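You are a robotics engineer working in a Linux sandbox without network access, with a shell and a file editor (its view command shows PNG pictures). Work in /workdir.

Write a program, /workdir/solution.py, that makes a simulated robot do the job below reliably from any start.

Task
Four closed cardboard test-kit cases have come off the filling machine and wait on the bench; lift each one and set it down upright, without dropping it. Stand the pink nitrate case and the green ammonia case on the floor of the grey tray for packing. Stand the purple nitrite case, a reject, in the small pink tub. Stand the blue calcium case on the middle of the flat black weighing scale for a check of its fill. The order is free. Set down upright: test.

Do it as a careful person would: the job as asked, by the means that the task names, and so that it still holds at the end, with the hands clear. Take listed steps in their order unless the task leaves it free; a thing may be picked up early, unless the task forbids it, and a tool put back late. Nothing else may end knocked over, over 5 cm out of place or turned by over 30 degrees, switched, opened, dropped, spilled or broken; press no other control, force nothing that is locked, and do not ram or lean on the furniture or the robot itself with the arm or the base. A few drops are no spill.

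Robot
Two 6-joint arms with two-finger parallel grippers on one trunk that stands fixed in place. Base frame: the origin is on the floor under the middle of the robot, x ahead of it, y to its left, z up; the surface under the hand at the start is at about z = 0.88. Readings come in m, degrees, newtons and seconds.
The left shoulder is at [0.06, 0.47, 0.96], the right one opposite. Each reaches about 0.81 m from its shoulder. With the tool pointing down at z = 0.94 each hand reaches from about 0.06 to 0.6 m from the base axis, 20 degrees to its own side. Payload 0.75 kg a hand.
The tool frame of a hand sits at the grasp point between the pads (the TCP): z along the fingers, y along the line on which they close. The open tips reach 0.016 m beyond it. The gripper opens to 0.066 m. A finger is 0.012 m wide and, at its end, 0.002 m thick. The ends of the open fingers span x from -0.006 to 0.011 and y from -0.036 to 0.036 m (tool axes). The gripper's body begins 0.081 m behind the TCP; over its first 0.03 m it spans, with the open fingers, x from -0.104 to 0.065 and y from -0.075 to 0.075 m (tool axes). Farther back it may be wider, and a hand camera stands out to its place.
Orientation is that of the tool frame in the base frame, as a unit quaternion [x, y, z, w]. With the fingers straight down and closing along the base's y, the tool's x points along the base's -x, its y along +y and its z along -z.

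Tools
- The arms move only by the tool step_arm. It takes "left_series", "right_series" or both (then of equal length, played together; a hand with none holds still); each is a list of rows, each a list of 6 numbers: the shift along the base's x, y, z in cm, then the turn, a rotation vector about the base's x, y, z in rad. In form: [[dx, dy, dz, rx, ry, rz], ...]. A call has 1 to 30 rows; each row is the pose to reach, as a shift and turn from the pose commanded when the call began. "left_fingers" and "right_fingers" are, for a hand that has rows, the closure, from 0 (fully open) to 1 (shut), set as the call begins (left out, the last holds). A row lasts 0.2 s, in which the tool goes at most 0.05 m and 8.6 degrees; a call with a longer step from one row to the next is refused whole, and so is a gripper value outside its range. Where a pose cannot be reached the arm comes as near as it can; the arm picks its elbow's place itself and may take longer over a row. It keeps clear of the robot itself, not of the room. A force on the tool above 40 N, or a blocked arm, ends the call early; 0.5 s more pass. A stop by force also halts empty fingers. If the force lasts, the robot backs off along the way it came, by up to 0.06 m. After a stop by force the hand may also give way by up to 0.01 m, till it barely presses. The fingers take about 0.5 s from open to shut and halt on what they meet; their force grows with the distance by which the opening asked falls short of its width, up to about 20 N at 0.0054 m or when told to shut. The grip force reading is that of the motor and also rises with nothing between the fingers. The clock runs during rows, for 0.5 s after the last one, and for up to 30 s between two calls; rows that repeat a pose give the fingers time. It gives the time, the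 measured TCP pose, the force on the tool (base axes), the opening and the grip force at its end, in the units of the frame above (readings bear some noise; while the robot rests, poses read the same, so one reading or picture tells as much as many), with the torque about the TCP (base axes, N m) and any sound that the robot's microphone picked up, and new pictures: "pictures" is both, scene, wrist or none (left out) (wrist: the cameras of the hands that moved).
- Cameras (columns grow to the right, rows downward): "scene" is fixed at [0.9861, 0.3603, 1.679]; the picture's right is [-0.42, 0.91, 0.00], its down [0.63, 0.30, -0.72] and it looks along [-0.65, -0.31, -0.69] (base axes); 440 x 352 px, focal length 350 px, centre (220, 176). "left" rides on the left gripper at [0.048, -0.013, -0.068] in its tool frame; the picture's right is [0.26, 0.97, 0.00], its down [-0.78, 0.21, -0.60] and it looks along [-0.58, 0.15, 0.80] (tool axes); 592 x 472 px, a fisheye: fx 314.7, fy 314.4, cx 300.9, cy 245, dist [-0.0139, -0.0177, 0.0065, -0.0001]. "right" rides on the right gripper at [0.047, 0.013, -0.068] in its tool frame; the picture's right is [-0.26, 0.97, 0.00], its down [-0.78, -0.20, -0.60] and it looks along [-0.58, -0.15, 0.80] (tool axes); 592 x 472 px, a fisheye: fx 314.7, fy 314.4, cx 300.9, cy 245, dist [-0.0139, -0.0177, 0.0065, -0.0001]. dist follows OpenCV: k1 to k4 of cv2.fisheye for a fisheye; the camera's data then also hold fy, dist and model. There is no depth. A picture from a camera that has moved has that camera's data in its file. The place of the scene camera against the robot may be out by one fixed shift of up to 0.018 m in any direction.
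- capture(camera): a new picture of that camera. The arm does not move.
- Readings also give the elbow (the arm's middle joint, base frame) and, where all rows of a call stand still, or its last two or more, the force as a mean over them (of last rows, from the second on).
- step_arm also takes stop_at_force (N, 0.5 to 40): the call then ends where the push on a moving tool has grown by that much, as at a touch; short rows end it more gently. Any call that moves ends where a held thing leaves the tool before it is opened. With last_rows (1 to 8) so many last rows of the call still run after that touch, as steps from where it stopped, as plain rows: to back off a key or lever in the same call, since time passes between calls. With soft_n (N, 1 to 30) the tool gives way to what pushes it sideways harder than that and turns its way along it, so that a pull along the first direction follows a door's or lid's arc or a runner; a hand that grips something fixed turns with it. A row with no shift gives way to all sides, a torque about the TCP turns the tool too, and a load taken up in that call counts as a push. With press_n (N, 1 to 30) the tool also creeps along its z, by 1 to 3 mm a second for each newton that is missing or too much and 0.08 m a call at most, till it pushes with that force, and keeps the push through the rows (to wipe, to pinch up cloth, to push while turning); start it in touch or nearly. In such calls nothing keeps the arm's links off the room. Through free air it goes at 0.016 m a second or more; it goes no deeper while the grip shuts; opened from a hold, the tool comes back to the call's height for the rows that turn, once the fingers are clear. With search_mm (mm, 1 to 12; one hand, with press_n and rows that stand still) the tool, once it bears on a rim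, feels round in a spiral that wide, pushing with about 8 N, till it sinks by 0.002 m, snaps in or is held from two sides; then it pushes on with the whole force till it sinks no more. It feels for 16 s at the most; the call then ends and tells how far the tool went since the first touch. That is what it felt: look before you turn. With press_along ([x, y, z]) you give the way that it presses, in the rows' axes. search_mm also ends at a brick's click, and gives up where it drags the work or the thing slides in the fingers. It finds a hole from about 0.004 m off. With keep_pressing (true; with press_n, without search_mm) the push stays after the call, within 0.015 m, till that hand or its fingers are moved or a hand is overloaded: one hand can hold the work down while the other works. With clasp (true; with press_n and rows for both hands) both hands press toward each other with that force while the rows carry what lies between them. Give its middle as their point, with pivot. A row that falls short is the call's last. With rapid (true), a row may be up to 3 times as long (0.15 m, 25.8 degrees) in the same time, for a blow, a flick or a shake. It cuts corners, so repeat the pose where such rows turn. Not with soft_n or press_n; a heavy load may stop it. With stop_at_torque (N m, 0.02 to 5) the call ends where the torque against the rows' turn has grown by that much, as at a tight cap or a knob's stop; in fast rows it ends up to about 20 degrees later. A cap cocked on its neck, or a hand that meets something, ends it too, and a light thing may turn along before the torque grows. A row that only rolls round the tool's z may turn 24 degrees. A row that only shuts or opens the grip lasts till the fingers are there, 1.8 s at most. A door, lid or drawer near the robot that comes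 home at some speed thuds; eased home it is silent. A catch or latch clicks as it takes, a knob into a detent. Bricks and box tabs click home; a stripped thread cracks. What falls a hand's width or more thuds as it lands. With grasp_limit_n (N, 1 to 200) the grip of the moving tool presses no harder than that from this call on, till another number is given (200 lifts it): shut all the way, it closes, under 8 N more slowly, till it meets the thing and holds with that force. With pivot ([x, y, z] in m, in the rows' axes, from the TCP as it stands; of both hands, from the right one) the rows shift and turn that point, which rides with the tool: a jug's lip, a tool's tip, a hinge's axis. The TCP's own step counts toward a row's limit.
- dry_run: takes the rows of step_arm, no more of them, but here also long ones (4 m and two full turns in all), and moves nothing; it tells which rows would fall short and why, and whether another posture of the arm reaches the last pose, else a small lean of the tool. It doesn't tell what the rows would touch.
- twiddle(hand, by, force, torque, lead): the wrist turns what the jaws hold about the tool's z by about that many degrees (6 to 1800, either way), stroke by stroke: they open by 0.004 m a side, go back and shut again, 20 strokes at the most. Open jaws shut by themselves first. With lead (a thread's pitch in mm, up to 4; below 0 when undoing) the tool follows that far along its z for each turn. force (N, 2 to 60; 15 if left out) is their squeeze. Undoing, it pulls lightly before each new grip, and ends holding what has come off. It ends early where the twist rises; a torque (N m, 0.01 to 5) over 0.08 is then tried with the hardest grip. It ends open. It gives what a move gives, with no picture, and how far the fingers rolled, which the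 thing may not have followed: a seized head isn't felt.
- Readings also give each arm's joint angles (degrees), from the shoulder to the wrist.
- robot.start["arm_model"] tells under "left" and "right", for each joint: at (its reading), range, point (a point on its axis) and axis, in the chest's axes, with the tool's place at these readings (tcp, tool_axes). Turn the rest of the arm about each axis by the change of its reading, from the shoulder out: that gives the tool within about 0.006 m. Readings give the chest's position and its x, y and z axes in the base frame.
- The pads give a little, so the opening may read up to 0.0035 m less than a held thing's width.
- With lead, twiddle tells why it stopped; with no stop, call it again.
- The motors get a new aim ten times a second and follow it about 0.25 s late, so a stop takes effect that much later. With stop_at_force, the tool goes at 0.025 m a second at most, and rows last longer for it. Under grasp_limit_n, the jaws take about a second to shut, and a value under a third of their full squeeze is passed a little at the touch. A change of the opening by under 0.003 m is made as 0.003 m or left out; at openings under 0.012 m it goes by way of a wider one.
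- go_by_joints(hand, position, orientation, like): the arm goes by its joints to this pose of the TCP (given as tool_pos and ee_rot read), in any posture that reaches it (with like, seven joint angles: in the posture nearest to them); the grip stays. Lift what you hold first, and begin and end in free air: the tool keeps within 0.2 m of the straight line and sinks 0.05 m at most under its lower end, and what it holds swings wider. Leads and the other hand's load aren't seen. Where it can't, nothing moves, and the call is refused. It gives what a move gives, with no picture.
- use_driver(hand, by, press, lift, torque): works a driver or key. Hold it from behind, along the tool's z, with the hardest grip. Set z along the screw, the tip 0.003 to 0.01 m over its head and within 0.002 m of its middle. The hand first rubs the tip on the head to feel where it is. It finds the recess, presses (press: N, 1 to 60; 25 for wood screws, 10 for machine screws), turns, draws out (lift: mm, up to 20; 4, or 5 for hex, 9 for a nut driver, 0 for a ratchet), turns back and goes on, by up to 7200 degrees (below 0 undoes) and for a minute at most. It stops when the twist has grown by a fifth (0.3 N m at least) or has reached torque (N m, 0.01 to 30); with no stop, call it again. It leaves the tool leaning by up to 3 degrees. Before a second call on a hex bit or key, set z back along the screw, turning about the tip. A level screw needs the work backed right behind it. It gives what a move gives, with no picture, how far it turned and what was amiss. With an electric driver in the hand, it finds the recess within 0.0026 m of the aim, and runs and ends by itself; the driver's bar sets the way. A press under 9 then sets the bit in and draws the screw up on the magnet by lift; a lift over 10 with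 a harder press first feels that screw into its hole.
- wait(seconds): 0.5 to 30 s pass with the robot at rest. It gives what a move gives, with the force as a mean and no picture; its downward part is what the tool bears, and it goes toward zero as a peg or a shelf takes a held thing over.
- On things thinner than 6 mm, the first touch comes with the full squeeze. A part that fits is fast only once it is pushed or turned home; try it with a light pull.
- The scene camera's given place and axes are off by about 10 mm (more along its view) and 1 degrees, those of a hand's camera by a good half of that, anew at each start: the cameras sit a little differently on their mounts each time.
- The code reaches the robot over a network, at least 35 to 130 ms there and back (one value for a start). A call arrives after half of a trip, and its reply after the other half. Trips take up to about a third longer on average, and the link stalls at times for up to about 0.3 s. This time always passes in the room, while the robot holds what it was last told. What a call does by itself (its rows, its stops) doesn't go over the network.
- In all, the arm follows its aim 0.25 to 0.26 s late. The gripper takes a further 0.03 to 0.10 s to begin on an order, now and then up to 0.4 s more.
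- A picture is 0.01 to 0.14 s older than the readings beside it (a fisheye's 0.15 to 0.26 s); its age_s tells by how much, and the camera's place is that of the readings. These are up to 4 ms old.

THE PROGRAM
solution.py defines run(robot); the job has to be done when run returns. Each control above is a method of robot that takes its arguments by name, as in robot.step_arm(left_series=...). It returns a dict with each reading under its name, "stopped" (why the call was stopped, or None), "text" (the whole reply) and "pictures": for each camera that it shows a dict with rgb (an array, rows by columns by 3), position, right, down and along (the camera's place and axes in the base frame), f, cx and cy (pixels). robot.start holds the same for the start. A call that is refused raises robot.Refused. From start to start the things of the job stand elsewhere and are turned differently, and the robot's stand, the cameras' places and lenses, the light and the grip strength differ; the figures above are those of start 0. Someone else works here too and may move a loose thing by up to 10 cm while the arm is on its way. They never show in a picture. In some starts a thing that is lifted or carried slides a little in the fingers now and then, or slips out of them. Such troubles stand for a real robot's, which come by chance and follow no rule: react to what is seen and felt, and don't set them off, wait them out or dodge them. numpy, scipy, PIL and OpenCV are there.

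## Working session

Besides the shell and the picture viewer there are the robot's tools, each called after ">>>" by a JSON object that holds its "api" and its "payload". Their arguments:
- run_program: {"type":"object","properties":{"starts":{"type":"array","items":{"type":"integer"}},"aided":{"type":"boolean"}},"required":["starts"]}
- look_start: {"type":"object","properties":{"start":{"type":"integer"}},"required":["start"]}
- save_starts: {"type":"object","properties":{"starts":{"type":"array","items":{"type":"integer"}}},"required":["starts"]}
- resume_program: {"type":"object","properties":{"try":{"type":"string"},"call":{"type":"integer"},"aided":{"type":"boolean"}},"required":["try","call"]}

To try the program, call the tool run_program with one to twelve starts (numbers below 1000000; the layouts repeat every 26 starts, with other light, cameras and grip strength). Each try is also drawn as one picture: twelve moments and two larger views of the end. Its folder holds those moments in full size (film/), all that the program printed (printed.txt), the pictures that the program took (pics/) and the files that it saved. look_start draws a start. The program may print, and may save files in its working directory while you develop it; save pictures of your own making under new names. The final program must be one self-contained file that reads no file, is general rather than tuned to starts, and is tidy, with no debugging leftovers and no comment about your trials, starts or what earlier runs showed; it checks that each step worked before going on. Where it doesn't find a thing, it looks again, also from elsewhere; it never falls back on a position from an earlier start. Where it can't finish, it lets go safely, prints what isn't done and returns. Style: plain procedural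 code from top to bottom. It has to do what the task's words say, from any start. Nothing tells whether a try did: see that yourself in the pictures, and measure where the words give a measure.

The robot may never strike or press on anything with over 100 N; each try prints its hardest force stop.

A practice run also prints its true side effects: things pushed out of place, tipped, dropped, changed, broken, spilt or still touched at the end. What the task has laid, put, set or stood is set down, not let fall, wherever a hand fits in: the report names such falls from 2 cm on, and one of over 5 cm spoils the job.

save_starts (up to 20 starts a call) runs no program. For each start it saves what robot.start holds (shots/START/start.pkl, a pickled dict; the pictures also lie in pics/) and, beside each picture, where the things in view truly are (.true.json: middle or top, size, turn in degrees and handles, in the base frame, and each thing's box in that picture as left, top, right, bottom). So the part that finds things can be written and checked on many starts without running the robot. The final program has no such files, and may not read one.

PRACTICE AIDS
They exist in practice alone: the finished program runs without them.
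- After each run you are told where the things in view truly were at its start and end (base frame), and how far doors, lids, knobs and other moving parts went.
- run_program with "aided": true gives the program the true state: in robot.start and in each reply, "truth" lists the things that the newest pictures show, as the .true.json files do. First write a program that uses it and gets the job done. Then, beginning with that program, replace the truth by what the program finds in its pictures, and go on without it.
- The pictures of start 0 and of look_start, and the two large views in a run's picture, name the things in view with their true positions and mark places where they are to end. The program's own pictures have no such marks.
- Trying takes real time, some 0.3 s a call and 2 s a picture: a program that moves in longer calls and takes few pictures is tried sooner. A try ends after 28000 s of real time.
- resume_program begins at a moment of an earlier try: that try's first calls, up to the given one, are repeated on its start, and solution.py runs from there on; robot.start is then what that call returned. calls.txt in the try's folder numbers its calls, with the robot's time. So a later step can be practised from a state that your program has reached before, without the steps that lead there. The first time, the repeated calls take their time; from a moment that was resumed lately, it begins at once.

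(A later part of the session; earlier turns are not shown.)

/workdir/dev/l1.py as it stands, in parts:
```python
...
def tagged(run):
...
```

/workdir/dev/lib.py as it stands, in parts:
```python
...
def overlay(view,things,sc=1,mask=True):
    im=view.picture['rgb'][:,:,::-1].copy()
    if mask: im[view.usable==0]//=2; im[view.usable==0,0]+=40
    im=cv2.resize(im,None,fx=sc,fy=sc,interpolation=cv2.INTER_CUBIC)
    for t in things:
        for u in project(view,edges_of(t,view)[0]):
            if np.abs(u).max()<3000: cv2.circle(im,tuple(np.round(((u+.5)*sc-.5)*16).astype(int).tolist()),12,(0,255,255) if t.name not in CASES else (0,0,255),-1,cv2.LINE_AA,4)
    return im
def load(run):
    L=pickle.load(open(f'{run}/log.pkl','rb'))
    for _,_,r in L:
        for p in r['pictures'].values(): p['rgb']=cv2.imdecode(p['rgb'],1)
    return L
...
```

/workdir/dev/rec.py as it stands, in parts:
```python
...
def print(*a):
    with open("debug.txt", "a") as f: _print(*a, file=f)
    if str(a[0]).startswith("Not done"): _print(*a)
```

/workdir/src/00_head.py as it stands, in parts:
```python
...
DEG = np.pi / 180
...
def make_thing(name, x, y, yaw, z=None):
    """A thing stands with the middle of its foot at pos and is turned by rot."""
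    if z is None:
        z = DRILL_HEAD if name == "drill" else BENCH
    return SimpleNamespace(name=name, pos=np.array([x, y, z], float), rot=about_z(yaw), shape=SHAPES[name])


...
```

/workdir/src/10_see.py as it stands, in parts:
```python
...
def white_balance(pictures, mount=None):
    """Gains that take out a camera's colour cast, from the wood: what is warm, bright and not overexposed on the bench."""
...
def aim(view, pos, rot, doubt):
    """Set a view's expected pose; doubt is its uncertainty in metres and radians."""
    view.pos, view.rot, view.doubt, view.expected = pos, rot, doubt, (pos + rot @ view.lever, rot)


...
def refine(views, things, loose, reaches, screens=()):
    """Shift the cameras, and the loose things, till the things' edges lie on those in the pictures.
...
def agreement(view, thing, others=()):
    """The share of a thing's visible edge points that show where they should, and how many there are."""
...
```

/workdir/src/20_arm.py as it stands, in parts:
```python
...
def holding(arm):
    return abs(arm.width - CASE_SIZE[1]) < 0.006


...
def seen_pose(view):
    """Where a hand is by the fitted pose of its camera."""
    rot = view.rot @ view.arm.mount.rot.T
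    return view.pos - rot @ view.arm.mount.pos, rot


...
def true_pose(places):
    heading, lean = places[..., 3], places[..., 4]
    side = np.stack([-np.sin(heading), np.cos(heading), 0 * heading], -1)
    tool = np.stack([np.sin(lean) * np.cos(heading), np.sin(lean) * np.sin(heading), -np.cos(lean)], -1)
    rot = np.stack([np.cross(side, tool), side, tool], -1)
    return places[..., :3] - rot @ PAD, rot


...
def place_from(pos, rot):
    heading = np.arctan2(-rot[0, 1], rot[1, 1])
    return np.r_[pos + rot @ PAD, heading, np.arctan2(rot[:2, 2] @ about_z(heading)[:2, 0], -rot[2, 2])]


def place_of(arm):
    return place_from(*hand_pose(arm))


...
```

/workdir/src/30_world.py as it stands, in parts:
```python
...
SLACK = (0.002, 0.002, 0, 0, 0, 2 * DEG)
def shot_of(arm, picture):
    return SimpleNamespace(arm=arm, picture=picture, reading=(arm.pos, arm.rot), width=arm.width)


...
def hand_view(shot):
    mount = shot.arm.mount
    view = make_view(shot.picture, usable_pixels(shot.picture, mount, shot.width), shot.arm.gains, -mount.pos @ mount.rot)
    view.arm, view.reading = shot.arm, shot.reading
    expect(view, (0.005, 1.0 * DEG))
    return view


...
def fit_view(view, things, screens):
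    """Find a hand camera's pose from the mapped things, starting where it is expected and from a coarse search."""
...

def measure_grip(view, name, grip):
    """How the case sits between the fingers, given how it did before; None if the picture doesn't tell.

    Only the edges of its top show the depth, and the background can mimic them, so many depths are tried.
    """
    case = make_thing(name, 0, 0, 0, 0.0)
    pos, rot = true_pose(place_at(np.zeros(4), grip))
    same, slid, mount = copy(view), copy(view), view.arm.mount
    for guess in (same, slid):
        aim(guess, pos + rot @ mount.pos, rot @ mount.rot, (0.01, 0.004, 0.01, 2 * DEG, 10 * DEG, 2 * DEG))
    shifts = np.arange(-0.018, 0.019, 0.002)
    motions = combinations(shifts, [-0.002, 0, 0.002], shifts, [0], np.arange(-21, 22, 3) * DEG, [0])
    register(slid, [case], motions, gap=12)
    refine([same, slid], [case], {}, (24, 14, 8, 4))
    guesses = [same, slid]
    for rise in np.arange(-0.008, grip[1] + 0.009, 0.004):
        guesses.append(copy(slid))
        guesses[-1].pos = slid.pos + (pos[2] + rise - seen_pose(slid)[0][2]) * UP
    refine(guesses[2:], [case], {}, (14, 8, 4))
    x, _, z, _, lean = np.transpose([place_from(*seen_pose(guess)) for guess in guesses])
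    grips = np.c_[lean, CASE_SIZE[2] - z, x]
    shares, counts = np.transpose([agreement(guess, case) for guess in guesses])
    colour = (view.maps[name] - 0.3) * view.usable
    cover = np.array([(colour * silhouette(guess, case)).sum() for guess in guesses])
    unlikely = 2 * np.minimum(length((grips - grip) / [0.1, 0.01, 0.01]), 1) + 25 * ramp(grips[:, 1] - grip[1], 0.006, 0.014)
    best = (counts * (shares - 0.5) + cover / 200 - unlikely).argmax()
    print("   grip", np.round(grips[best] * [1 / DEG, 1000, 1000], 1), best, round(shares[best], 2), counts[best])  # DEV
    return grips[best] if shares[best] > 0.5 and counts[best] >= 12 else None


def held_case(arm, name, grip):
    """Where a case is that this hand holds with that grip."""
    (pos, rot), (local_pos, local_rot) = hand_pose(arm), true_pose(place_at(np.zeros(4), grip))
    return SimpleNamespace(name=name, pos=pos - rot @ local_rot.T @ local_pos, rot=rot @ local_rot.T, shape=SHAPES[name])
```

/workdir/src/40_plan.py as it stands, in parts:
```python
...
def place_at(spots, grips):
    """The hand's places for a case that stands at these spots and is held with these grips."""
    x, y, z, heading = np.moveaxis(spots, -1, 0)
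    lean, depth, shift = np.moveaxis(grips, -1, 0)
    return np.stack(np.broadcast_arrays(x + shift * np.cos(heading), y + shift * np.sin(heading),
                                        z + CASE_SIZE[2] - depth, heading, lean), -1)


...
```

```bash
cd /workdir && cat > dev/stops.py <<'E'
import pickle,sys,numpy as np
from types import SimpleNamespace
np.set_printoptions(suppress=True,precision=3,linewidth=220)
for run in sys.argv[1:]:
    log=pickle.load(open(f'{run}/log.pkl','rb')); n=0; prev=None
    for name,kw,r in log:
        if name=='tag': continue
        if name!='start': n+=1
        if r.get('stopped'):
            side='left' if 'left_series' in kw else 'right'
            print(run[5:],n,side,len(kw[side+'_series']),np.round(kw[side+'_series'][-1],2),'from',np.array(prev[side+'_tool_pos']),'to',np.array(r[side+'_tool_pos']),'F',r[side+'_wrist_force'],'w',r[side+'_width'],'q',r[side+'_joint angles'][1:4:2],r['stopped'][:18])
        if 'clock' in r and 'left_tool_pos' in r: prev=r
E
for s in 237 238; do echo == $s; grep -A45 -m1 "^calcium" runs/025_start$s/debug.txt | cut -c1-170; done; python3 dev/stops.py runs/025_*; python3 dev/sum.py runs/025_*
```

```text
== 237
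calcium right 1.6 [ 0.698  0.028 -0.022] [ 0.51  -0.383  0.88   0.101] [ 0.625 -0.047  0.898  0.697] False
  close in 0.89 139
  close in 0.9 157
  closed 0.0444
   grip [ 36.   29.6 -21. ] 4 0.83 130.0
   spot False 32000000.0 [ 0.625 -0.046  0.898  0.7  ]
   spot True 0.1 [ 0.511 -0.382  0.88   0.   ]
   grip [ 36.1  29.6 -20.5] 10 0.85 130.0
   spot True 0.1 [ 0.511 -0.382  0.88   0.   ]
   down gap 107.9 lag 0.0 f 5.3
   down gap 61.2 lag 0.0 f 6.0
   down gap 31.8 lag 0.0 f 5.7
   down gap 15.5 lag 0.0 f 5.2
   eased gap 15.5 f 5.2
   grip [ 36.3  29.5 -20.5] 10 0.87 129.0
   down gap 6.5 lag 0.0 f 5.9
   down gap 5.6 lag 4.0 f 10.1
   down gap 5.0 lag 8.4 f 12.9
   down gap 2.3 lag 0.0 f 16.8
   down gap 2.2 lag 4.9 f 19.5
   down gap 1.9 lag 9.5 f 23.2
   eased gap 1.9 f 16.9
calcium right 1.6 [ 0.698  0.028 -0.022] [ 0.513 -0.382  0.88   0.014] [ 0.625 -0.046  0.898  0.692] False
  close in 1.0 139
  close in 0.92 159
  closed 0.0444
   grip [ 34.7  31.6 -18.5] 3 0.78 130.0
   spot False 32000000.0 [ 0.625 -0.046  0.898  0.694]
   spot True 0.1 [ 0.511 -0.382  0.88   0.   ]
   grip [ 34.6  31.6 -18.3] 0 0.79 130.0
   spot True 0.1 [ 0.511 -0.382  0.88   0.   ]
   down gap 116.7 lag 0.0 f 4.4
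   down gap 72.9 lag 0.0 f 4.8
   down gap 41.5 lag 0.0 f 5.4
   down gap 21.1 lag 0.0 f 6.1
   eased gap 21.1 f 6.1
   grip [ 34.8  31.6 -18.4] 0 0.76 130.0
   down gap 10.2 lag 0.0 f 4.9
   down gap 8.3 lag 3.3 f 10.0
   down gap 5.2 lag 0.0 f 12.6
   down gap 3.1 lag 0.0 f 16.0
   down gap 3.2 lag 5.0 f 16.8
   down gap 3.0 lag 9.7 f 21.3
   eased gap 2.9 f 14.3
calcium right 1.6 [ 0.698  0.028 -0.022] [ 0.512 -0.382  0.88   0.005] [ 0.625 -0.047  0.898  0.69 ] False
  close in 1.0 139
== 238
calcium right 10.7 [1.134 0.014 0.   ] [ 0.492 -0.165  0.88   5.418] [0.624 0.046 0.898 0.874] False
  close in 1.0 97
  close in 0.99 110
  closed 0.0443
   grip [64.8  8.4  2.6] 0 1.0 31.0
   spot False 3.0 [0.624 0.046 0.898 0.695]
   grip [65.3  8.1  2.6] 6 1.0 31.0
   spot False 1.8 [0.624 0.045 0.898 0.697]
   eased gap 23.1 f -5.1
   grip [65.3  8.1  2.5] 1 1.0 31.0
   down gap 2.4 lag 0.0 f 3.7
   down gap 1.5 lag 4.0 f 7.7
   down gap 1.4 lag 8.8 f 9.5
   eased gap 1.5 f 0.6
   cut stopped in row 5 (right hand): the force on the tool passed its limit at 40 N (the readings are from after the stop); the commanded pose is now the measured one []
   cut stopped in row 4 (right hand): the force on the tool passed its limit at 40 N (the readings are from after the stop); the commanded pose is now the measured one []
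   cut stopped in row 5 (right hand): the force on the tool passed its limit at 40 N (the readings are from after the stop); the commanded pose is now the measured one []
   cut stopped in row 5 (right hand): the force on the tool passed its limit at 40 N (the readings are from after the stop); the commanded pose is now the measured one []
025_start237 125 right 3 [ 0.    0.   -1.16  0.    0.    0.  ] from [ 0.607 -0.057  1.011] to [ 0.607 -0.059  0.995] F [12.1, 9.1, 4.1] w 0.0444 q [48.6, 34.0] stopped in row 3 (
025_start238 93 right 2 [-0.36 -0.22  0.32  0.01 -0.02  0.  ] from [0.428 0.055 1.109] to [0.428 0.057 1.089] F [-17.6, -22.5, -13.5] w 0.0443 q [40.7, 30.2] stopped in row 2 (
025_start238 99 right 2 [ 0.15 -0.02 -0.49 -0.01  0.   -0.  ] from [0.423 0.053 1.117] to [0.422 0.052 1.12 ] F [-19.7, -24.1, -16.4] w 0.0443 q [38.2, 29.6] stopped in row 1 (
025_start238 141 right 19 [-4.99 -4.17  6.5  -0.   -0.    0.  ] from [0.617 0.052 1.019] to [0.614 0.05  1.008] F [-26.6, -26.0, -5.2] w 0.0659 q [55.7, 31.1] stopped in row 5 (
025_start238 142 right 18 [-4.68 -3.91  7.65  0.02 -0.03  0.  ] from [0.614 0.05  1.008] to [0.612 0.047 0.999] F [-25.3, -25.9, -5.4] w 0.0659 q [54.7, 34.2] stopped in row 4 (
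025_start238 143 right 17 [-4.43 -3.64  8.52  0.04 -0.03  0.01] from [0.612 0.047 0.999] to [0.608 0.045 0.999] F [-25.0, -25.1, -5.7] w 0.0659 q [53.1, 37.2] stopped in row 5 (
025_start238 144 right 16 [-4.1  -3.44  8.54  0.04 -0.04  0.01] from [0.608 0.045 0.999] to [0.605 0.041 0.997] F [-24.2, -24.4, -4.9] w 0.0659 q [51.5, 40.4] stopped in row 5 (
start237 nitrate/r0.6 calcium/r1.6 calcium/r1.6 calcium/r1.6 ammonia/l0.8 nitrite/l1.1 gaps [1, 2, 3, 2, 3, 3] low [16, 16, 21, 23, 20, 23]
       grip calcium plan [ 40.  28. -22.] [[35.0, 32.0, -18.0], [35.0, 32.0, -18.0], [35.0, 32.0, -18.0]]
start238 ammonia/l0.5 nitrite/l0.6 nitrate/r1.5 calcium/r10.7 gaps [2, 2, 1, 2] low [16, 23, 16, 23]
       weak ammonia 20 37.0 None
       cut stopped in row 5 (right hand): the force on the tool passed its limit at 40 N (the readings are from after
       cut stopped in row 4 (right hand): the force on the tool passed its limit at 40 N (the readings are from after
       cut stopped in row 5 (right hand): the force on the tool passed its limit at 40 N (the readings are from after
       cut stopped in row 5 (right hand): the force on the tool passed its limit at 40 N (the readings are from after
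       grip calcium plan [65. 14.  0.] [[65.0, 8.0, 3.0], [65.0, 8.0, 3.0], [65.0, 8.0, 2.0]]
```

```bash
cd /workdir && for f in dev/p3.py dev/p4.py dev/p5.py; do echo "# $f"; cat $f; done; cat dev/l1.py | head -30
```

```text
# dev/p3.py
from p2 import *
def one(i):
    cell,what=disturbed(i); out=[]; cell.lost=set(); cell.failed={n:[] for n in CASES}; cell.homes=[cell.things[n].pos for n in CASES]; t0=time.time()
    for _ in range(8):
        p=next_plan(cell)
        if not p: break
        out.append(f"{p.name[:7]}/{p.arm.side[0]} {p.cost:.1f}"+(f' SPARE {p.end.round(2)}' if p.spare else ''))
        cell.things[p.name]=make_thing(p.name,p.end[0],p.end[1],p.end[3],p.end[2])
    return f'{i} {what} '+' | '.join(out)+f' {time.time()-t0:.0f}s '+str([n for n in CASES if not in_place(cell,n)])
if __name__=='__main__':
    print('\n'.join(Pool(2).map(one,[0,4,17,18,25,34,86,98,136,174])))
    c=cell_for(0); print([round(float(ease(c.arms[0],p)),3) for p in [*MORE_LOOKS,*LOOKS]])
# dev/p4.py
from p2 import *
import lib; lib.print=lambda *a:None
def one(i):
    cell,what=disturbed(i); out=[]; flag=False; cell.lost=set(); cell.failed={n:[] for n in CASES}; cell.homes=[cell.things[n].pos for n in CASES]
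    rng=np.random.default_rng(i+999)
    for n in CASES:
        t=cell.things[n]
        for _ in range(30):
            new=make_thing(n,*(t.pos[:2]+rng.uniform(-.02,.02,2)),rng.uniform(0,np.pi))
            if min(min(beside(o,outline(new))[0].min(),beside(new,outline(o))[0].min()) for o in obstacles_for(cell,n))>0.02: cell.things[n]=new; break
    for _ in range(8):
        p=next_plan(cell)
        if not p: break
        r=np.array(route_room(cell,p))*1e3
        if r.min()<15 or p.cost>15: flag=True; out.append(f"{p.name}/{p.arm.side[0]} {p.cost:.1f} room {r.round()}"+(' SPARE' if p.spare else ''))
        cell.things[p.name]=make_thing(p.name,p.end[0],p.end[1],p.end[3],p.end[2])
    left=[(n,cell.things[n].pos[:2].round(2).tolist(),round(yaw_of(cell.things[n])/DEG)) for n in CASES if not in_place(cell,n)]
    return f'{i} {what} '+' | '.join(out)+f' {left}' if flag or left else None
if __name__=='__main__':
    R=Pool(2).map(one,range(int(sys.argv[1]),int(sys.argv[2])),1); print('\n'.join(r for r in R if r))
# dev/p5.py
from p4 import *
import p4
_np=next_plan
def spy(cell):
    p=_np(cell)
    print(p and (p.name,p.arm.side,round(p.cost,1),p.grip,p.start,p.end))
    if p is None:
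        for n,t in cell.things.items(): print(n,t.pos,round(yaw_of(t)/DEG))
        for n in CASES:
            if not in_place(cell,n):
                c=cell.things[n]
                for a in cell.arms:
                    st=np.array([[*c.pos,yaw_of(c)+f] for f in(0,np.pi)]); P=pick_costs(cell,a,n,st); k=np.unravel_index(P.argmin(),P.shape)
                    pl=place_at(st[None],GRIPS[:,None]); e=ease(a,pl); print(a.side,P.min(),GRIPS[k[0]],'ease',e.max(0),'room',hand_room(a,pl,obstacles_for(cell,n)).max(0))
    return p
p4.next_plan=spy
for i in sys.argv[1:]: print(p4.one(int(i)))
from lib import *
def loadt(run):
    L=pickle.load(open(f'{run}/log.pkl','rb'))
    for _,_,r in L:
        for p in r.get('pictures',{}).values(): p['rgb']=cv2.imdecode(p['rgb'],1)
    return L
def tagged(run):
    L=loadt(run); st=L[0][2]
    cell=SimpleNamespace(arms=[make_arm(s,st) for s in('left','right')])
    for i,(n,kw,r) in enumerate(L):
        if n=='tag':
            r=L[i+1][2]
            for a in cell.arms: read_arm(a,r)
            arm=[a for a in cell.arms if a.side==kw['side']][0]
            arm.offsets,arm.mount,cell.scene,cell.things=kw['offsets'],kw['mount'],kw['scene'],kw['things']
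            for a in cell.arms:
                if 'arms' in kw:
                    a.offsets,a.mount,*g=kw['arms'][a.side]
                    if g: a.gains=g[0]
                if not hasattr(a,'gains'): a.gains=white_balance([q['pictures'][a.side] for _,_,q in L[:16] if a.side in q.get('pictures',{})],a.mount)
            if not hasattr(cell.scene,'gains'): cell.scene.gains=white_balance([st['pictures']['scene']])
            yield kw['tag'],kw['plan'],cell,arm,r
if __name__=='__main__':
    ims=[]
    for tag,plan,cell,arm,r in tagged(sys.argv[1]):
        if plan['name']==sys.argv[2]:
            v=hand_view(shot_of(arm,r['pictures'][arm.side]))
            T=true_things(r['truth'])
            o=[o for o in r['truth'] if o['name'].startswith(plan['name'])]
            print(tag,place_of(arm),o and (o[0]['centre'],o[0]['yaw'],o[0]['tilt']))
```

```bash
cd /workdir && cat dev/p1.py dev/p2.py; cat > dev/y3.py <<'E'
import re,glob,numpy as np
D=[]
for f in sorted(glob.glob('runs/01[0-4]_*/debug.txt')+glob.glob('runs/02[25]_*/debug.txt')):
    t=open(f).read()
    if 'FAULT' in t: continue
    for m in re.finditer(r'^(\w+) (\w+) (\S+) \[(.*?)\] \[.*?\] \[(.*?)\] (\w+)\n(?:  .*\n)*?   grip \[(.*?)\]',t,re.M):
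        p=np.array(m[4].split(),float)*[180/np.pi,1000,1000]; g=np.array(m[7].split(),float)
        D.append((f[5:17],m[1],p,g-p))
E=np.array([d[3] for d in D]); P=np.array([d[2] for d in D]); np.set_printoptions(precision=1,suppress=True)
print(len(D))
for lo,hi in((0,27),(27,47),(47,80)):
    k=(P[:,0]>lo)&(P[:,0]<hi); print(lo,hi,k.sum()); print(np.percentile(E[k],[0,5,50,95,100],axis=0).T)
for d in D:
    if abs(d[3][0])>2.5 or abs(d[3][1])>5: print(*d)
E
python3 dev/y3.py
```

```text
from lib import *
def cell_for(s):
    st=pickle.load(open(f'shots/{s}/start.pkl','rb'))
    cell=SimpleNamespace(arms=[make_arm(a,st) for a in('left','right')],things=true_things(s))
    if 'drill' not in cell.things: cell.things['drill']=make_thing('drill',cell.things['scale'].pos[0]-.012,cell.things['scale'].pos[1]+.294,75*DEG)
    return cell
if __name__=='__main__':
  for s in range(26):
    cell=cell_for(s); t0=time.time()
    if len(cell.things)<8: print(s,'missing',set(SHAPES)-set(cell.things)); continue
    todo=list(CASES); out=[]
    while todo:
        plans=[p for n in todo for a in cell.arms for p in [direct_plan(cell,a,n)] if p]
        if not plans: out.append('NONE '+str(todo)); break
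        p=min(plans,key=lambda p:p.cost); todo.remove(p.name)
        out.append(f"{p.name[:7]}/{p.arm.side[0]} {p.cost:.1f} [{p.grip[0]/DEG:.0f},{p.grip[1]*1e3:.0f},{p.grip[2]*1e3:.0f}] sw{wrap(p.start[3]-bearing(p.arm,p.start))/DEG:.0f}>{wrap(p.end[3]-bearing(p.arm,p.end))/DEG:.0f}")
        cell.things[p.name]=make_thing(p.name,p.end[0],p.end[1],p.end[3],p.end[2])
    print(s,' | '.join(out),f'{time.time()-t0:.0f}s')
from p1 import *
from multiprocessing import Pool
def outline(t):
    r=rim_of(t.shape); return np.c_[np.linspace(r,np.roll(r,-1,0),12).reshape(-1,2),np.zeros(12*len(r))]@t.rot.T+t.pos
def disturbed(i):
    rng=np.random.default_rng(i); cell=cell_for(i%26); front=cell.things['scale'].pos[0]-0.39
    if i<26: return cell,''
    for _ in range(300):
        n=rng.choice([*CASES,*CASES,'tub','tub','tray','scale']); t=cell.things[n]; a=rng.uniform(0,6.3); d=rng.uniform(.04,.1)
        new=make_thing(n,t.pos[0]+d*np.cos(a),t.pos[1]+d*np.sin(a),yaw_of(t)+rng.uniform(-.3,.3))
        if outline(new)[:,0].min()>front and min(min(beside(o,outline(new))[0].min(),beside(new,outline(o))[0].min()) for o in obstacles_for(cell,n))>0.015:
            cell.things[n]=new; return cell,f'{n} {t.pos[:2].round(2)}->{new.pos[:2].round(2)}'
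def route_room(cell,p):
    a,b=place_at(p.start,p.grip),place_at(p.end,p.grip); obs=obstacles_for(cell,p.name)
    top=raised_to(p.arm,a,CARRY_HEIGHT,a[2]); hover=raised_to(p.arm,b,CARRY_HEIGHT if p.end[2]<FLOORS['scale'] else b[2]+.045,b[2]+.025)
    R=route(p.arm,top,hover,CARRY_HEIGHT); R=np.vstack(np.linspace(R[:-1],R[1:],4,axis=1))
    spots=R[:,:4]-np.c_[p.grip[2]*np.cos(R[:,3]),p.grip[2]*np.sin(R[:,3]),0*R[:,0]+.12-p.grip[1],0*R[:,0]]
    park=LOOKS[-1]*[1,p.arm.sign,1,p.arm.sign,1]
    E=np.vstack([route(p.arm,park,drawn_back(a),TRAVEL_HEIGHT),route(p.arm,drawn_back(b),park,TRAVEL_HEIGHT)])
    return case_room(spots,obs).min(),hand_room(p.arm,R,obs,.045).min(),hand_room(p.arm,E,obs).min()
def one(i):
    cell,what=disturbed(i); todo=list(CASES); out=[]; flag=False
    while todo:
        plans=[p for n in todo for a in cell.arms for p in [direct_plan(cell,a,n)] if p and np.isfinite(p.cost)]
        if not plans: out.append('NONE '+str(todo)); flag=True; break
        p=min(plans,key=lambda p:p.cost-2*(p.name=='calcium')); todo.remove(p.name); r=np.array(route_room(cell,p))*1e3
        if r.min()<15 or p.cost>12: out.append(f"{p.name}/{p.arm.side[0]} {p.cost:.1f} room {r.round()}"); flag=True
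        cell.things[p.name]=make_thing(p.name,p.end[0],p.end[1],p.end[3],p.end[2])
    return f'{i} {what} '+' | '.join(out) if flag else None
if __name__=='__main__':
    R=Pool(2).map(one,range(int(sys.argv[1]))); print('\n'.join(r for r in R if r))
104
0 27 62
[[-1.1 -0.7 -0.1  0.3  0.6]
 [-2.8 -0.3  1.4  2.8  4. ]
 [-1.4 -0.7  0.6  2.1  2.7]]
27 47 24
[[-5.3 -4.1 -0.4  0.2  0.5]
 [-0.6 -0.6  1.1  3.8  3.9]
 [-1.4 -0.8  0.9  3.4  3.6]]
47 80 18
[[-0.3 -0.2 -0.   0.5  0.5]
 [-5.6 -1.9  0.9  3.   3.3]
 [-0.2  0.3  0.9  2.3  2.6]]
014_start181 calcium [ 45.  28. -22.] [-4.1  1.4  3.6]
025_start237 calcium [ 40.  28. -22.] [-4.   1.6  1. ]
025_start237 calcium [ 40.  28. -22.] [-5.3  3.6  3.5]
025_start238 calcium [65. 14.  0.] [-0.2 -5.6  2.6]
```

```bash
cd /workdir && cat > dev/y4.py <<'E'
from l1 import *
ims=[];k=0
for tag,plan,cell,arm,r in tagged(sys.argv[1]):
    if plan and plan['name']=='calcium' and tag in('load','pre'):
        v=hand_view(shot_of(arm,r['pictures'][arm.side]))
        if tag=='pre':
            things=[t for n,t in cell.things.items() if n!='drill']; fit_view(v,things,[cell.things['drill']]); refine([v],things,dict.fromkeys(cell.things,SLACK),(14,8,4,4))
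            print('pre: model',place_of(arm)*[1,1,1,1/DEG,1/DEG],'seen',place_from(*seen_pose(v))*[1,1,1,1/DEG,1/DEG]); continue
        k+=1
        g0=np.array([40*DEG,.028,-.022]); g=measure_grip(v,'calcium',g0); print(place_of(arm)*[1,1,1,1/DEG,1/DEG])
        if k in(1,4,7):
            for grip in (g,g0+[0,.001,.001]):
                case=make_thing('calcium',0,0,0,0.0); pos,rot=true_pose(place_at(np.zeros(4),grip)); w=copy(v)
                aim(w,pos+rot@arm.mount.pos,rot@arm.mount.rot,(0.002,0.004,0.002,2*DEG,0.0*DEG,2*DEG)); refine([w],[case],{},(14,8,4)); print('   ',grip,agreement(w,case))
                ims.append(overlay(w,[case],1,False))
cv2.imwrite('dev/tmp/v1.png',np.vstack([np.hstack(ims[0::2]),np.hstack(ims[1::2])]))
E
python3 dev/y4.py runs/025_start237
```

```text
pre: model [ 0.432 -0.391  1.039  5.667 40.46 ] seen [ 0.43  -0.392  1.038  5.324 40.667]
pre: model [ 0.456 -0.387  1.016  4.703 40.169] seen [ 0.455 -0.388  1.014  4.456 40.033]
   grip [ 36.   29.6 -21. ] 4 0.83 130.0
[ 0.49  -0.384  0.987  4.809 37.741]
    [ 0.628  0.03  -0.021] (0.8263854384422302, 130)
    [ 0.698  0.029 -0.021] (0.9696969985961914, 66)
   grip [ 35.8  29.6 -20.9] 4 0.81 130.0
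[ 0.491 -0.382  1.132  0.034 36.188]
   grip [ 36.1  29.5 -21.1] 1 0.83 130.0
[ 0.491 -0.383  0.986 -0.47  35.79 ]
pre: model [ 0.436 -0.383  1.037  0.727 40.175] seen [ 0.43  -0.383  1.037  0.463 39.653]
pre: model [ 0.463 -0.381  1.015  1.039 39.788] seen [ 0.459 -0.381  1.014  0.965 39.721]
   grip [ 34.7  31.6 -18.5] 3 0.78 130.0
[ 0.498 -0.382  0.985  1.054 38.323]
    [ 0.606  0.032 -0.018] (0.7849903106689453, 130)
    [ 0.698  0.029 -0.021] (0.96875, 64)
   grip [ 34.7  31.6 -18.6] 1 0.79 130.0
[ 0.492 -0.384  1.132 -0.206 35.039]
   grip [ 39.7  30.3 -21. ] 0 0.97 65.0
[ 0.494 -0.384  0.989 -0.441 35.024]
pre: model [ 0.435 -0.382  1.036  0.26  40.176] seen [ 0.432 -0.383  1.037  0.002 39.828]
pre: model [ 0.46  -0.383  1.014  0.309 40.038] seen [ 0.457 -0.382  1.014  0.157 39.559]
   grip [ 39.6  30.3 -19.8] 5 0.97 65.0
[ 0.497 -0.383  0.984  0.538 38.022]
    [ 0.691  0.03  -0.02 ] (0.9692307710647583, 65)
    [ 0.698  0.029 -0.021] (0.9692307710647583, 65)
   grip [ 41.   29.5 -19.9] 9 1.0 64.0
[ 0.609 -0.058  1.014 39.775 39.886]
   grip [ 40.8  29.4 -19.9] 9 1.0 64.0
[ 0.611 -0.059  1.011 40.872 39.962]
```

View /workdir/dev/tmp/v1.png

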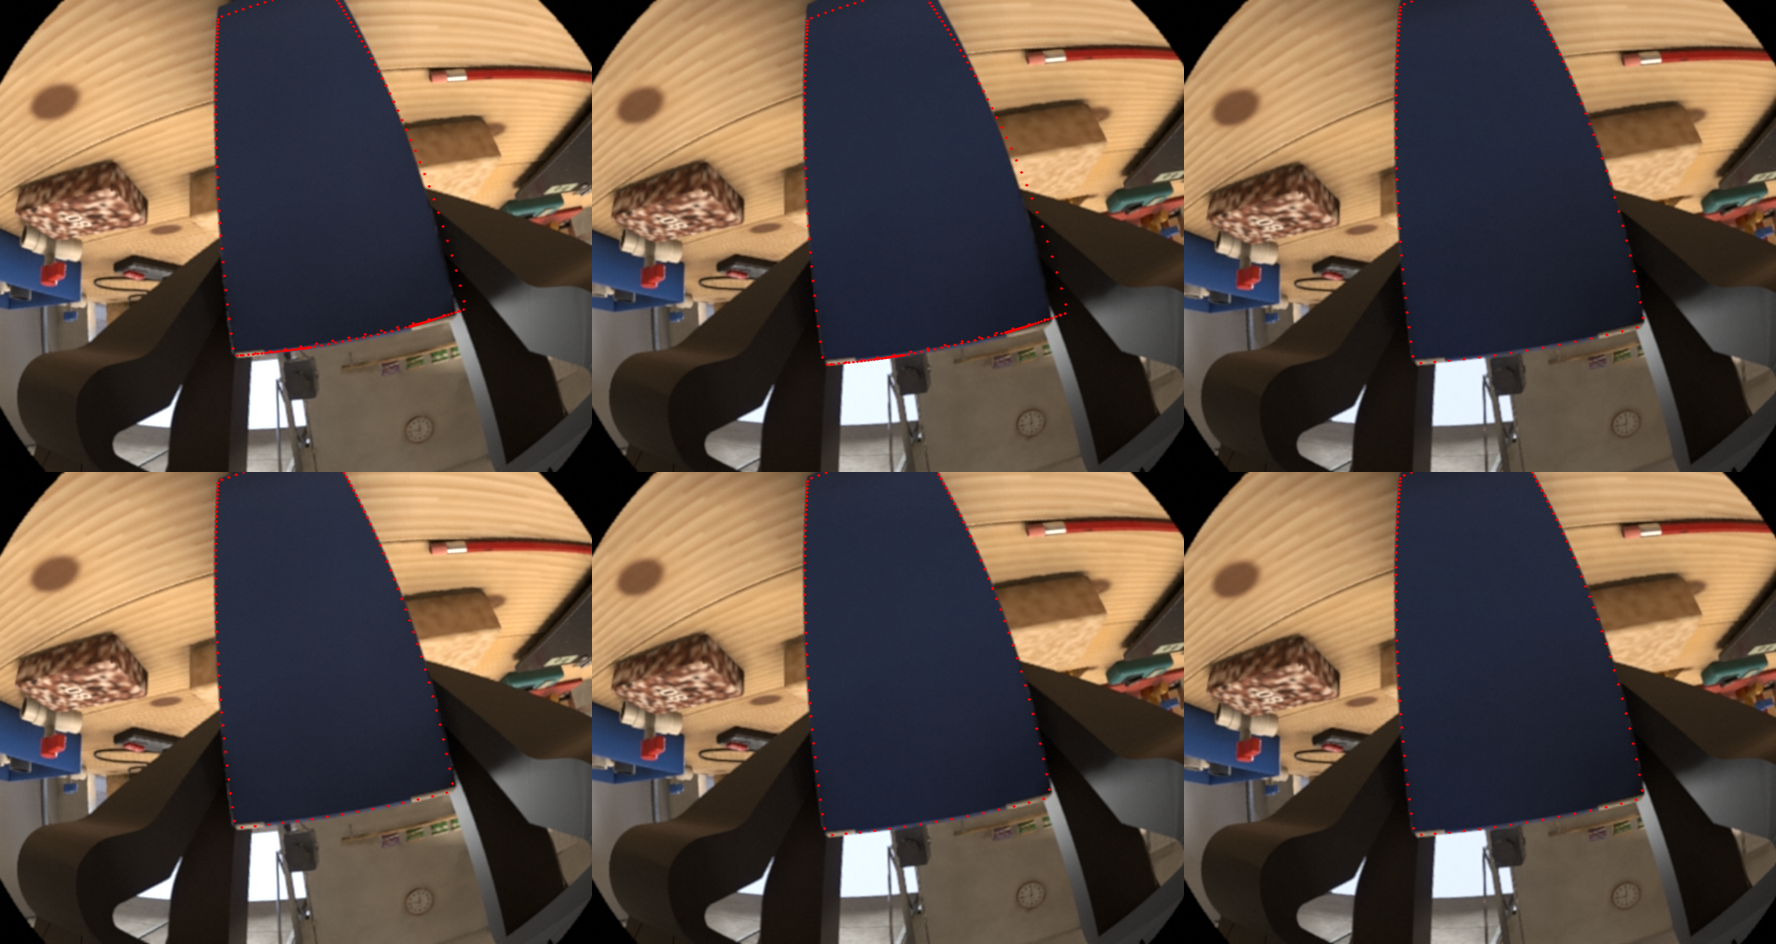

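```bash
cd /workdir && for f in dev/g1.py dev/g2.py dev/g3.py; do echo "# $f"; cat $f; done; ls -la tmp/grips.pkl; ls runs/*/log.pkl | wc -l; df -h /workdir | tail -1
```

```text
# dev/g1.py
from l1 import *
from s2 import prep,S
out=[]
for run in S:
    c0,_,_=prep(run); gains={a.side:a.gains for a in c0.arms}
    for tag,plan,cell,arm,r in tagged(run):
        if tag in('lifted','hover','low','load') and arm.side in r.get('pictures',{}):
            a=copy(arm); a.gains=gains[a.side]; a.sightings=[]
            out.append((run,tag,plan['name'],plan['grip'],shot_of(a,r['pictures'][arm.side])))
pickle.dump(out,open('tmp/grips.pkl','wb')); print(len(out))
# dev/g2.py
from lib import *
import lib
from multiprocessing import Pool
cv2.setNumThreads(1)
S=pickle.load(open('tmp/grips.pkl','rb')); lib.print=lambda *a:None
def one(i):
    run,tag,name,g0,sh=S[i]; v=hand_view(sh); rng=np.random.default_rng(i); t0=time.time()
    out=[measure_grip(v,name,g0)]; dt=time.time()-t0
    for k in range(2): out.append(measure_grip(v,name,g0+rng.uniform(-1,1,3)*[10*DEG,0.012,0.008]))
    return [np.full(3,np.nan) if o is None else o for o in out],dt
R=Pool(2).map(one,range(len(S))); G=np.array([r[0] for r in R])*[1/DEG,1e3,1e3]; print('time',np.mean([r[1] for r in R]))
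bad=np.zeros(3,int)
for i,(run,tag,name,g0,sh) in enumerate(S):
    mates=[j for j,s in enumerate(S) if s[0]==run and s[2]==name]
    ref=np.nanmedian(G[mates].reshape(-1,3),0); e=G[i]-ref; b=~(np.abs(e).max(1)<3); bad+=b
    if b.any(): print(i,run[-8:],name,tag,(g0*[1/DEG,1e3,1e3]).round(),ref.round(),e.round().tolist())
print(bad,len(S))
# dev/g3.py
from l1 import *
for tag,plan,cell,arm,r in tagged(sys.argv[1]):
    if tag=='load' and plan['name']==sys.argv[2]:
        measure_grip(hand_view(shot_of(arm,r['pictures'][arm.side])),plan['name'],np.array([20*DEG,0.028,0]))
-rw-r--r-- 1 agent agent 249274170 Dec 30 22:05 tmp/grips.pkl
87
/dev/vda        252G  9.2G   73G  12% /
```

```bash
cd /workdir && cat > dev/g4.py <<'E'
from l1 import *
import lib,inspect
from multiprocessing import Pool
cv2.setNumThreads(1)
src=open('src/30_world.py').read(); src=src[src.index('def measure_grip'):src.index('def held_case')]
src=src[:src.index('    best = (')]+'    return grips,shares,counts,cover,unlikely\n'
exec(src.replace('def measure_grip','def candidates'),lib.__dict__)
def one(run):
    out=[]; rng=np.random.default_rng(1)
    try:
        for tag,plan,cell,arm,r in tagged(run):
            if tag=='load' and arm.side in r.get('pictures',{}) and holding(arm) and (plan['name']=='calcium' or rng.random()<0.15 or plan['grip'][0]>0.55):
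                arm.gains=white_balance([r['pictures'][arm.side]],arm.mount) if 'start214' in run and '016' in run else arm.gains
                v=hand_view(shot_of(arm,r['pictures'][arm.side])); g0=plan['grip']
                out.append((run,plan['name'],tuple(plan['start']),g0,[lib.candidates(v,plan['name'],g) for g in (g0,g0+rng.uniform(-1,1,3)*[8*DEG,0.008,0.006])]))
    except Exception as e: print(run,repr(e))
    return out
if __name__=='__main__':
    runs=[os.path.dirname(f) for f in sorted(glob.glob('runs/*/log.pkl')) if f[5:8]>='010' and 'FAULT' not in open(os.path.dirname(f)+'/debug.txt').read()] if (os:=__import__('os')) else 0
    R=sum(Pool(2).map(one,runs,1),[]); pickle.dump(R,open('dev/tmp/cands.pkl','wb')); print(len(runs),len(R))
E
time timeout 570 python3 dev/g4.py
```

```text
27 169
real	1m37.481s
user	2m42.952s
sys	0m21.526s
```

```bash
cd /workdir && cat > dev/g5.py <<'E'
from lib import *
R=pickle.load(open('dev/tmp/cands.pkl','rb')); U=np.array([1/DEG,1e3,1e3])
rules={'old':lambda g,s,n,c,u:n*(s-.5)+c/200-u,
 'max':lambda g,s,n,c,u:n.max()*(s-.5)+c/200-u,
 '130':lambda g,s,n,c,u:130*(s-.5)+c/200-u,
 'miss':lambda g,s,n,c,u:n*(s-1)+c/200-u,
 'n.85':lambda g,s,n,c,u:n*(s-.85)+c/200-u}
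first={}
for r in R: first.setdefault(r[:3],r[3])
for name,f in rules.items():
    G=np.array([[c[0][f(*c).argmax()] for c in r[4]] for r in R])*U
    ref=np.array([first[r[:3]] for r in R])*U+[0,1.4,0.7]
    E=G-ref[:,None]; bad=(np.abs(E)>[2,3.5,3]).any(2)
    print(name,bad.sum(0),'rms',np.sqrt((E**2).mean(0)).round(2).tolist())
    if name in sys.argv[1:]:
        for i in np.where(bad.any(1))[0]: print('   ',R[i][0][5:],R[i][1],(first[R[i][:3]]*U).round(),E[i].round(1).tolist())
E
python3 dev/g5.py old max miss
```

```text
old [14 14] rms [[1.21, 1.66, 1.04], [1.22, 1.65, 1.06]]
    014_start173 calcium [ 50.  20. -22.] [[-0.0, 1.6, 0.6], [-4.7, 3.2, 3.2]]
    014_start173 calcium [ 50.  20. -22.] [[-4.8, 3.5, 1.5], [-0.4, 2.3, 0.7]]
    014_start174 calcium [ 45.  28. -22.] [[0.6, -1.2, -0.8], [-4.7, 0.7, 2.0]]
    014_start174 calcium [ 45.  28. -22.] [[-4.9, 0.5, 1.9], [-4.9, 0.5, 2.1]]
    014_start181 calcium [ 45.  28. -22.] [[-4.1, 0.0, 2.9], [0.2, -1.1, 1.9]]
    014_start181 calcium [ 45.  28. -22.] [[-4.1, 0.2, 3.2], [-4.1, 0.2, 3.0]]
    014_start181 calcium [ 45.  28. -22.] [[0.0, -1.2, 2.0], [-4.2, -0.3, 3.4]]
    022_start2029 nitrate [25. 28.  0.] [[-0.9, -3.9, 1.0], [-0.8, -3.8, 1.0]]
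    025_start237 calcium [ 40.  28. -22.] [[-4.0, 0.2, 0.3], [-4.0, 0.2, 0.3]]
    025_start237 calcium [ 40.  28. -22.] [[-3.9, 0.2, 0.8], [-4.2, 0.2, 0.4]]
    025_start237 calcium [ 40.  28. -22.] [[-3.7, 0.1, 0.8], [-3.8, 0.1, 0.1]]
    025_start237 calcium [ 40.  28. -22.] [[-5.3, 2.2, 2.8], [-0.4, 1.0, 0.5]]
    025_start237 calcium [ 40.  28. -22.] [[-5.4, 2.2, 3.0], [-5.4, 2.2, 3.1]]
    025_start237 calcium [ 40.  28. -22.] [[-5.2, 2.2, 2.9], [-5.3, 2.2, 3.1]]
    025_start238 calcium [65. 14.  0.] [[-0.2, -7.0, 1.9], [-0.2, -6.9, 2.0]]
    025_start238 calcium [65. 14.  0.] [[0.3, -7.3, 1.9], [0.5, -7.4, 1.8]]
    025_start238 calcium [65. 14.  0.] [[0.3, -7.3, 1.8], [0.2, -7.3, 1.9]]
max [4 4] rms [[0.5, 1.62, 0.93], [0.51, 1.63, 0.92]]
    022_start2029 nitrate [25. 28.  0.] [[-0.9, -3.9, 1.0], [-0.8, -3.8, 1.0]]
    025_start238 calcium [65. 14.  0.] [[-0.2, -7.0, 1.9], [-0.2, -6.9, 2.0]]
    025_start238 calcium [65. 14.  0.] [[0.3, -7.3, 1.9], [0.5, -7.4, 1.8]]
    025_start238 calcium [65. 14.  0.] [[0.3, -7.3, 1.8], [0.2, -7.3, 1.9]]
130 [4 4] rms [[0.5, 1.63, 0.94], [0.51, 1.66, 0.92]]
miss [4 5] rms [[0.5, 1.64, 0.93], [0.52, 1.77, 0.92]]
    022_start2029 nitrate [25. 28.  0.] [[-0.9, -3.9, 1.0], [-0.8, -3.8, 1.0]]
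    022_start2069 calcium [40. 28.  0.] [[-0.4, -2.0, 0.2], [-0.6, 7.9, 0.4]]
    025_start238 calcium [65. 14.  0.] [[-0.2, -7.0, 1.9], [-0.2, -6.9, 2.0]]
    025_start238 calcium [65. 14.  0.] [[0.3, -7.3, 1.9], [0.5, -7.4, 1.8]]
    025_start238 calcium [65. 14.  0.] [[0.3, -7.3, 1.8], [0.2, -7.3, 1.9]]
n.85 [4 4] rms [[0.5, 1.63, 0.93], [0.51, 1.63, 0.92]]
```

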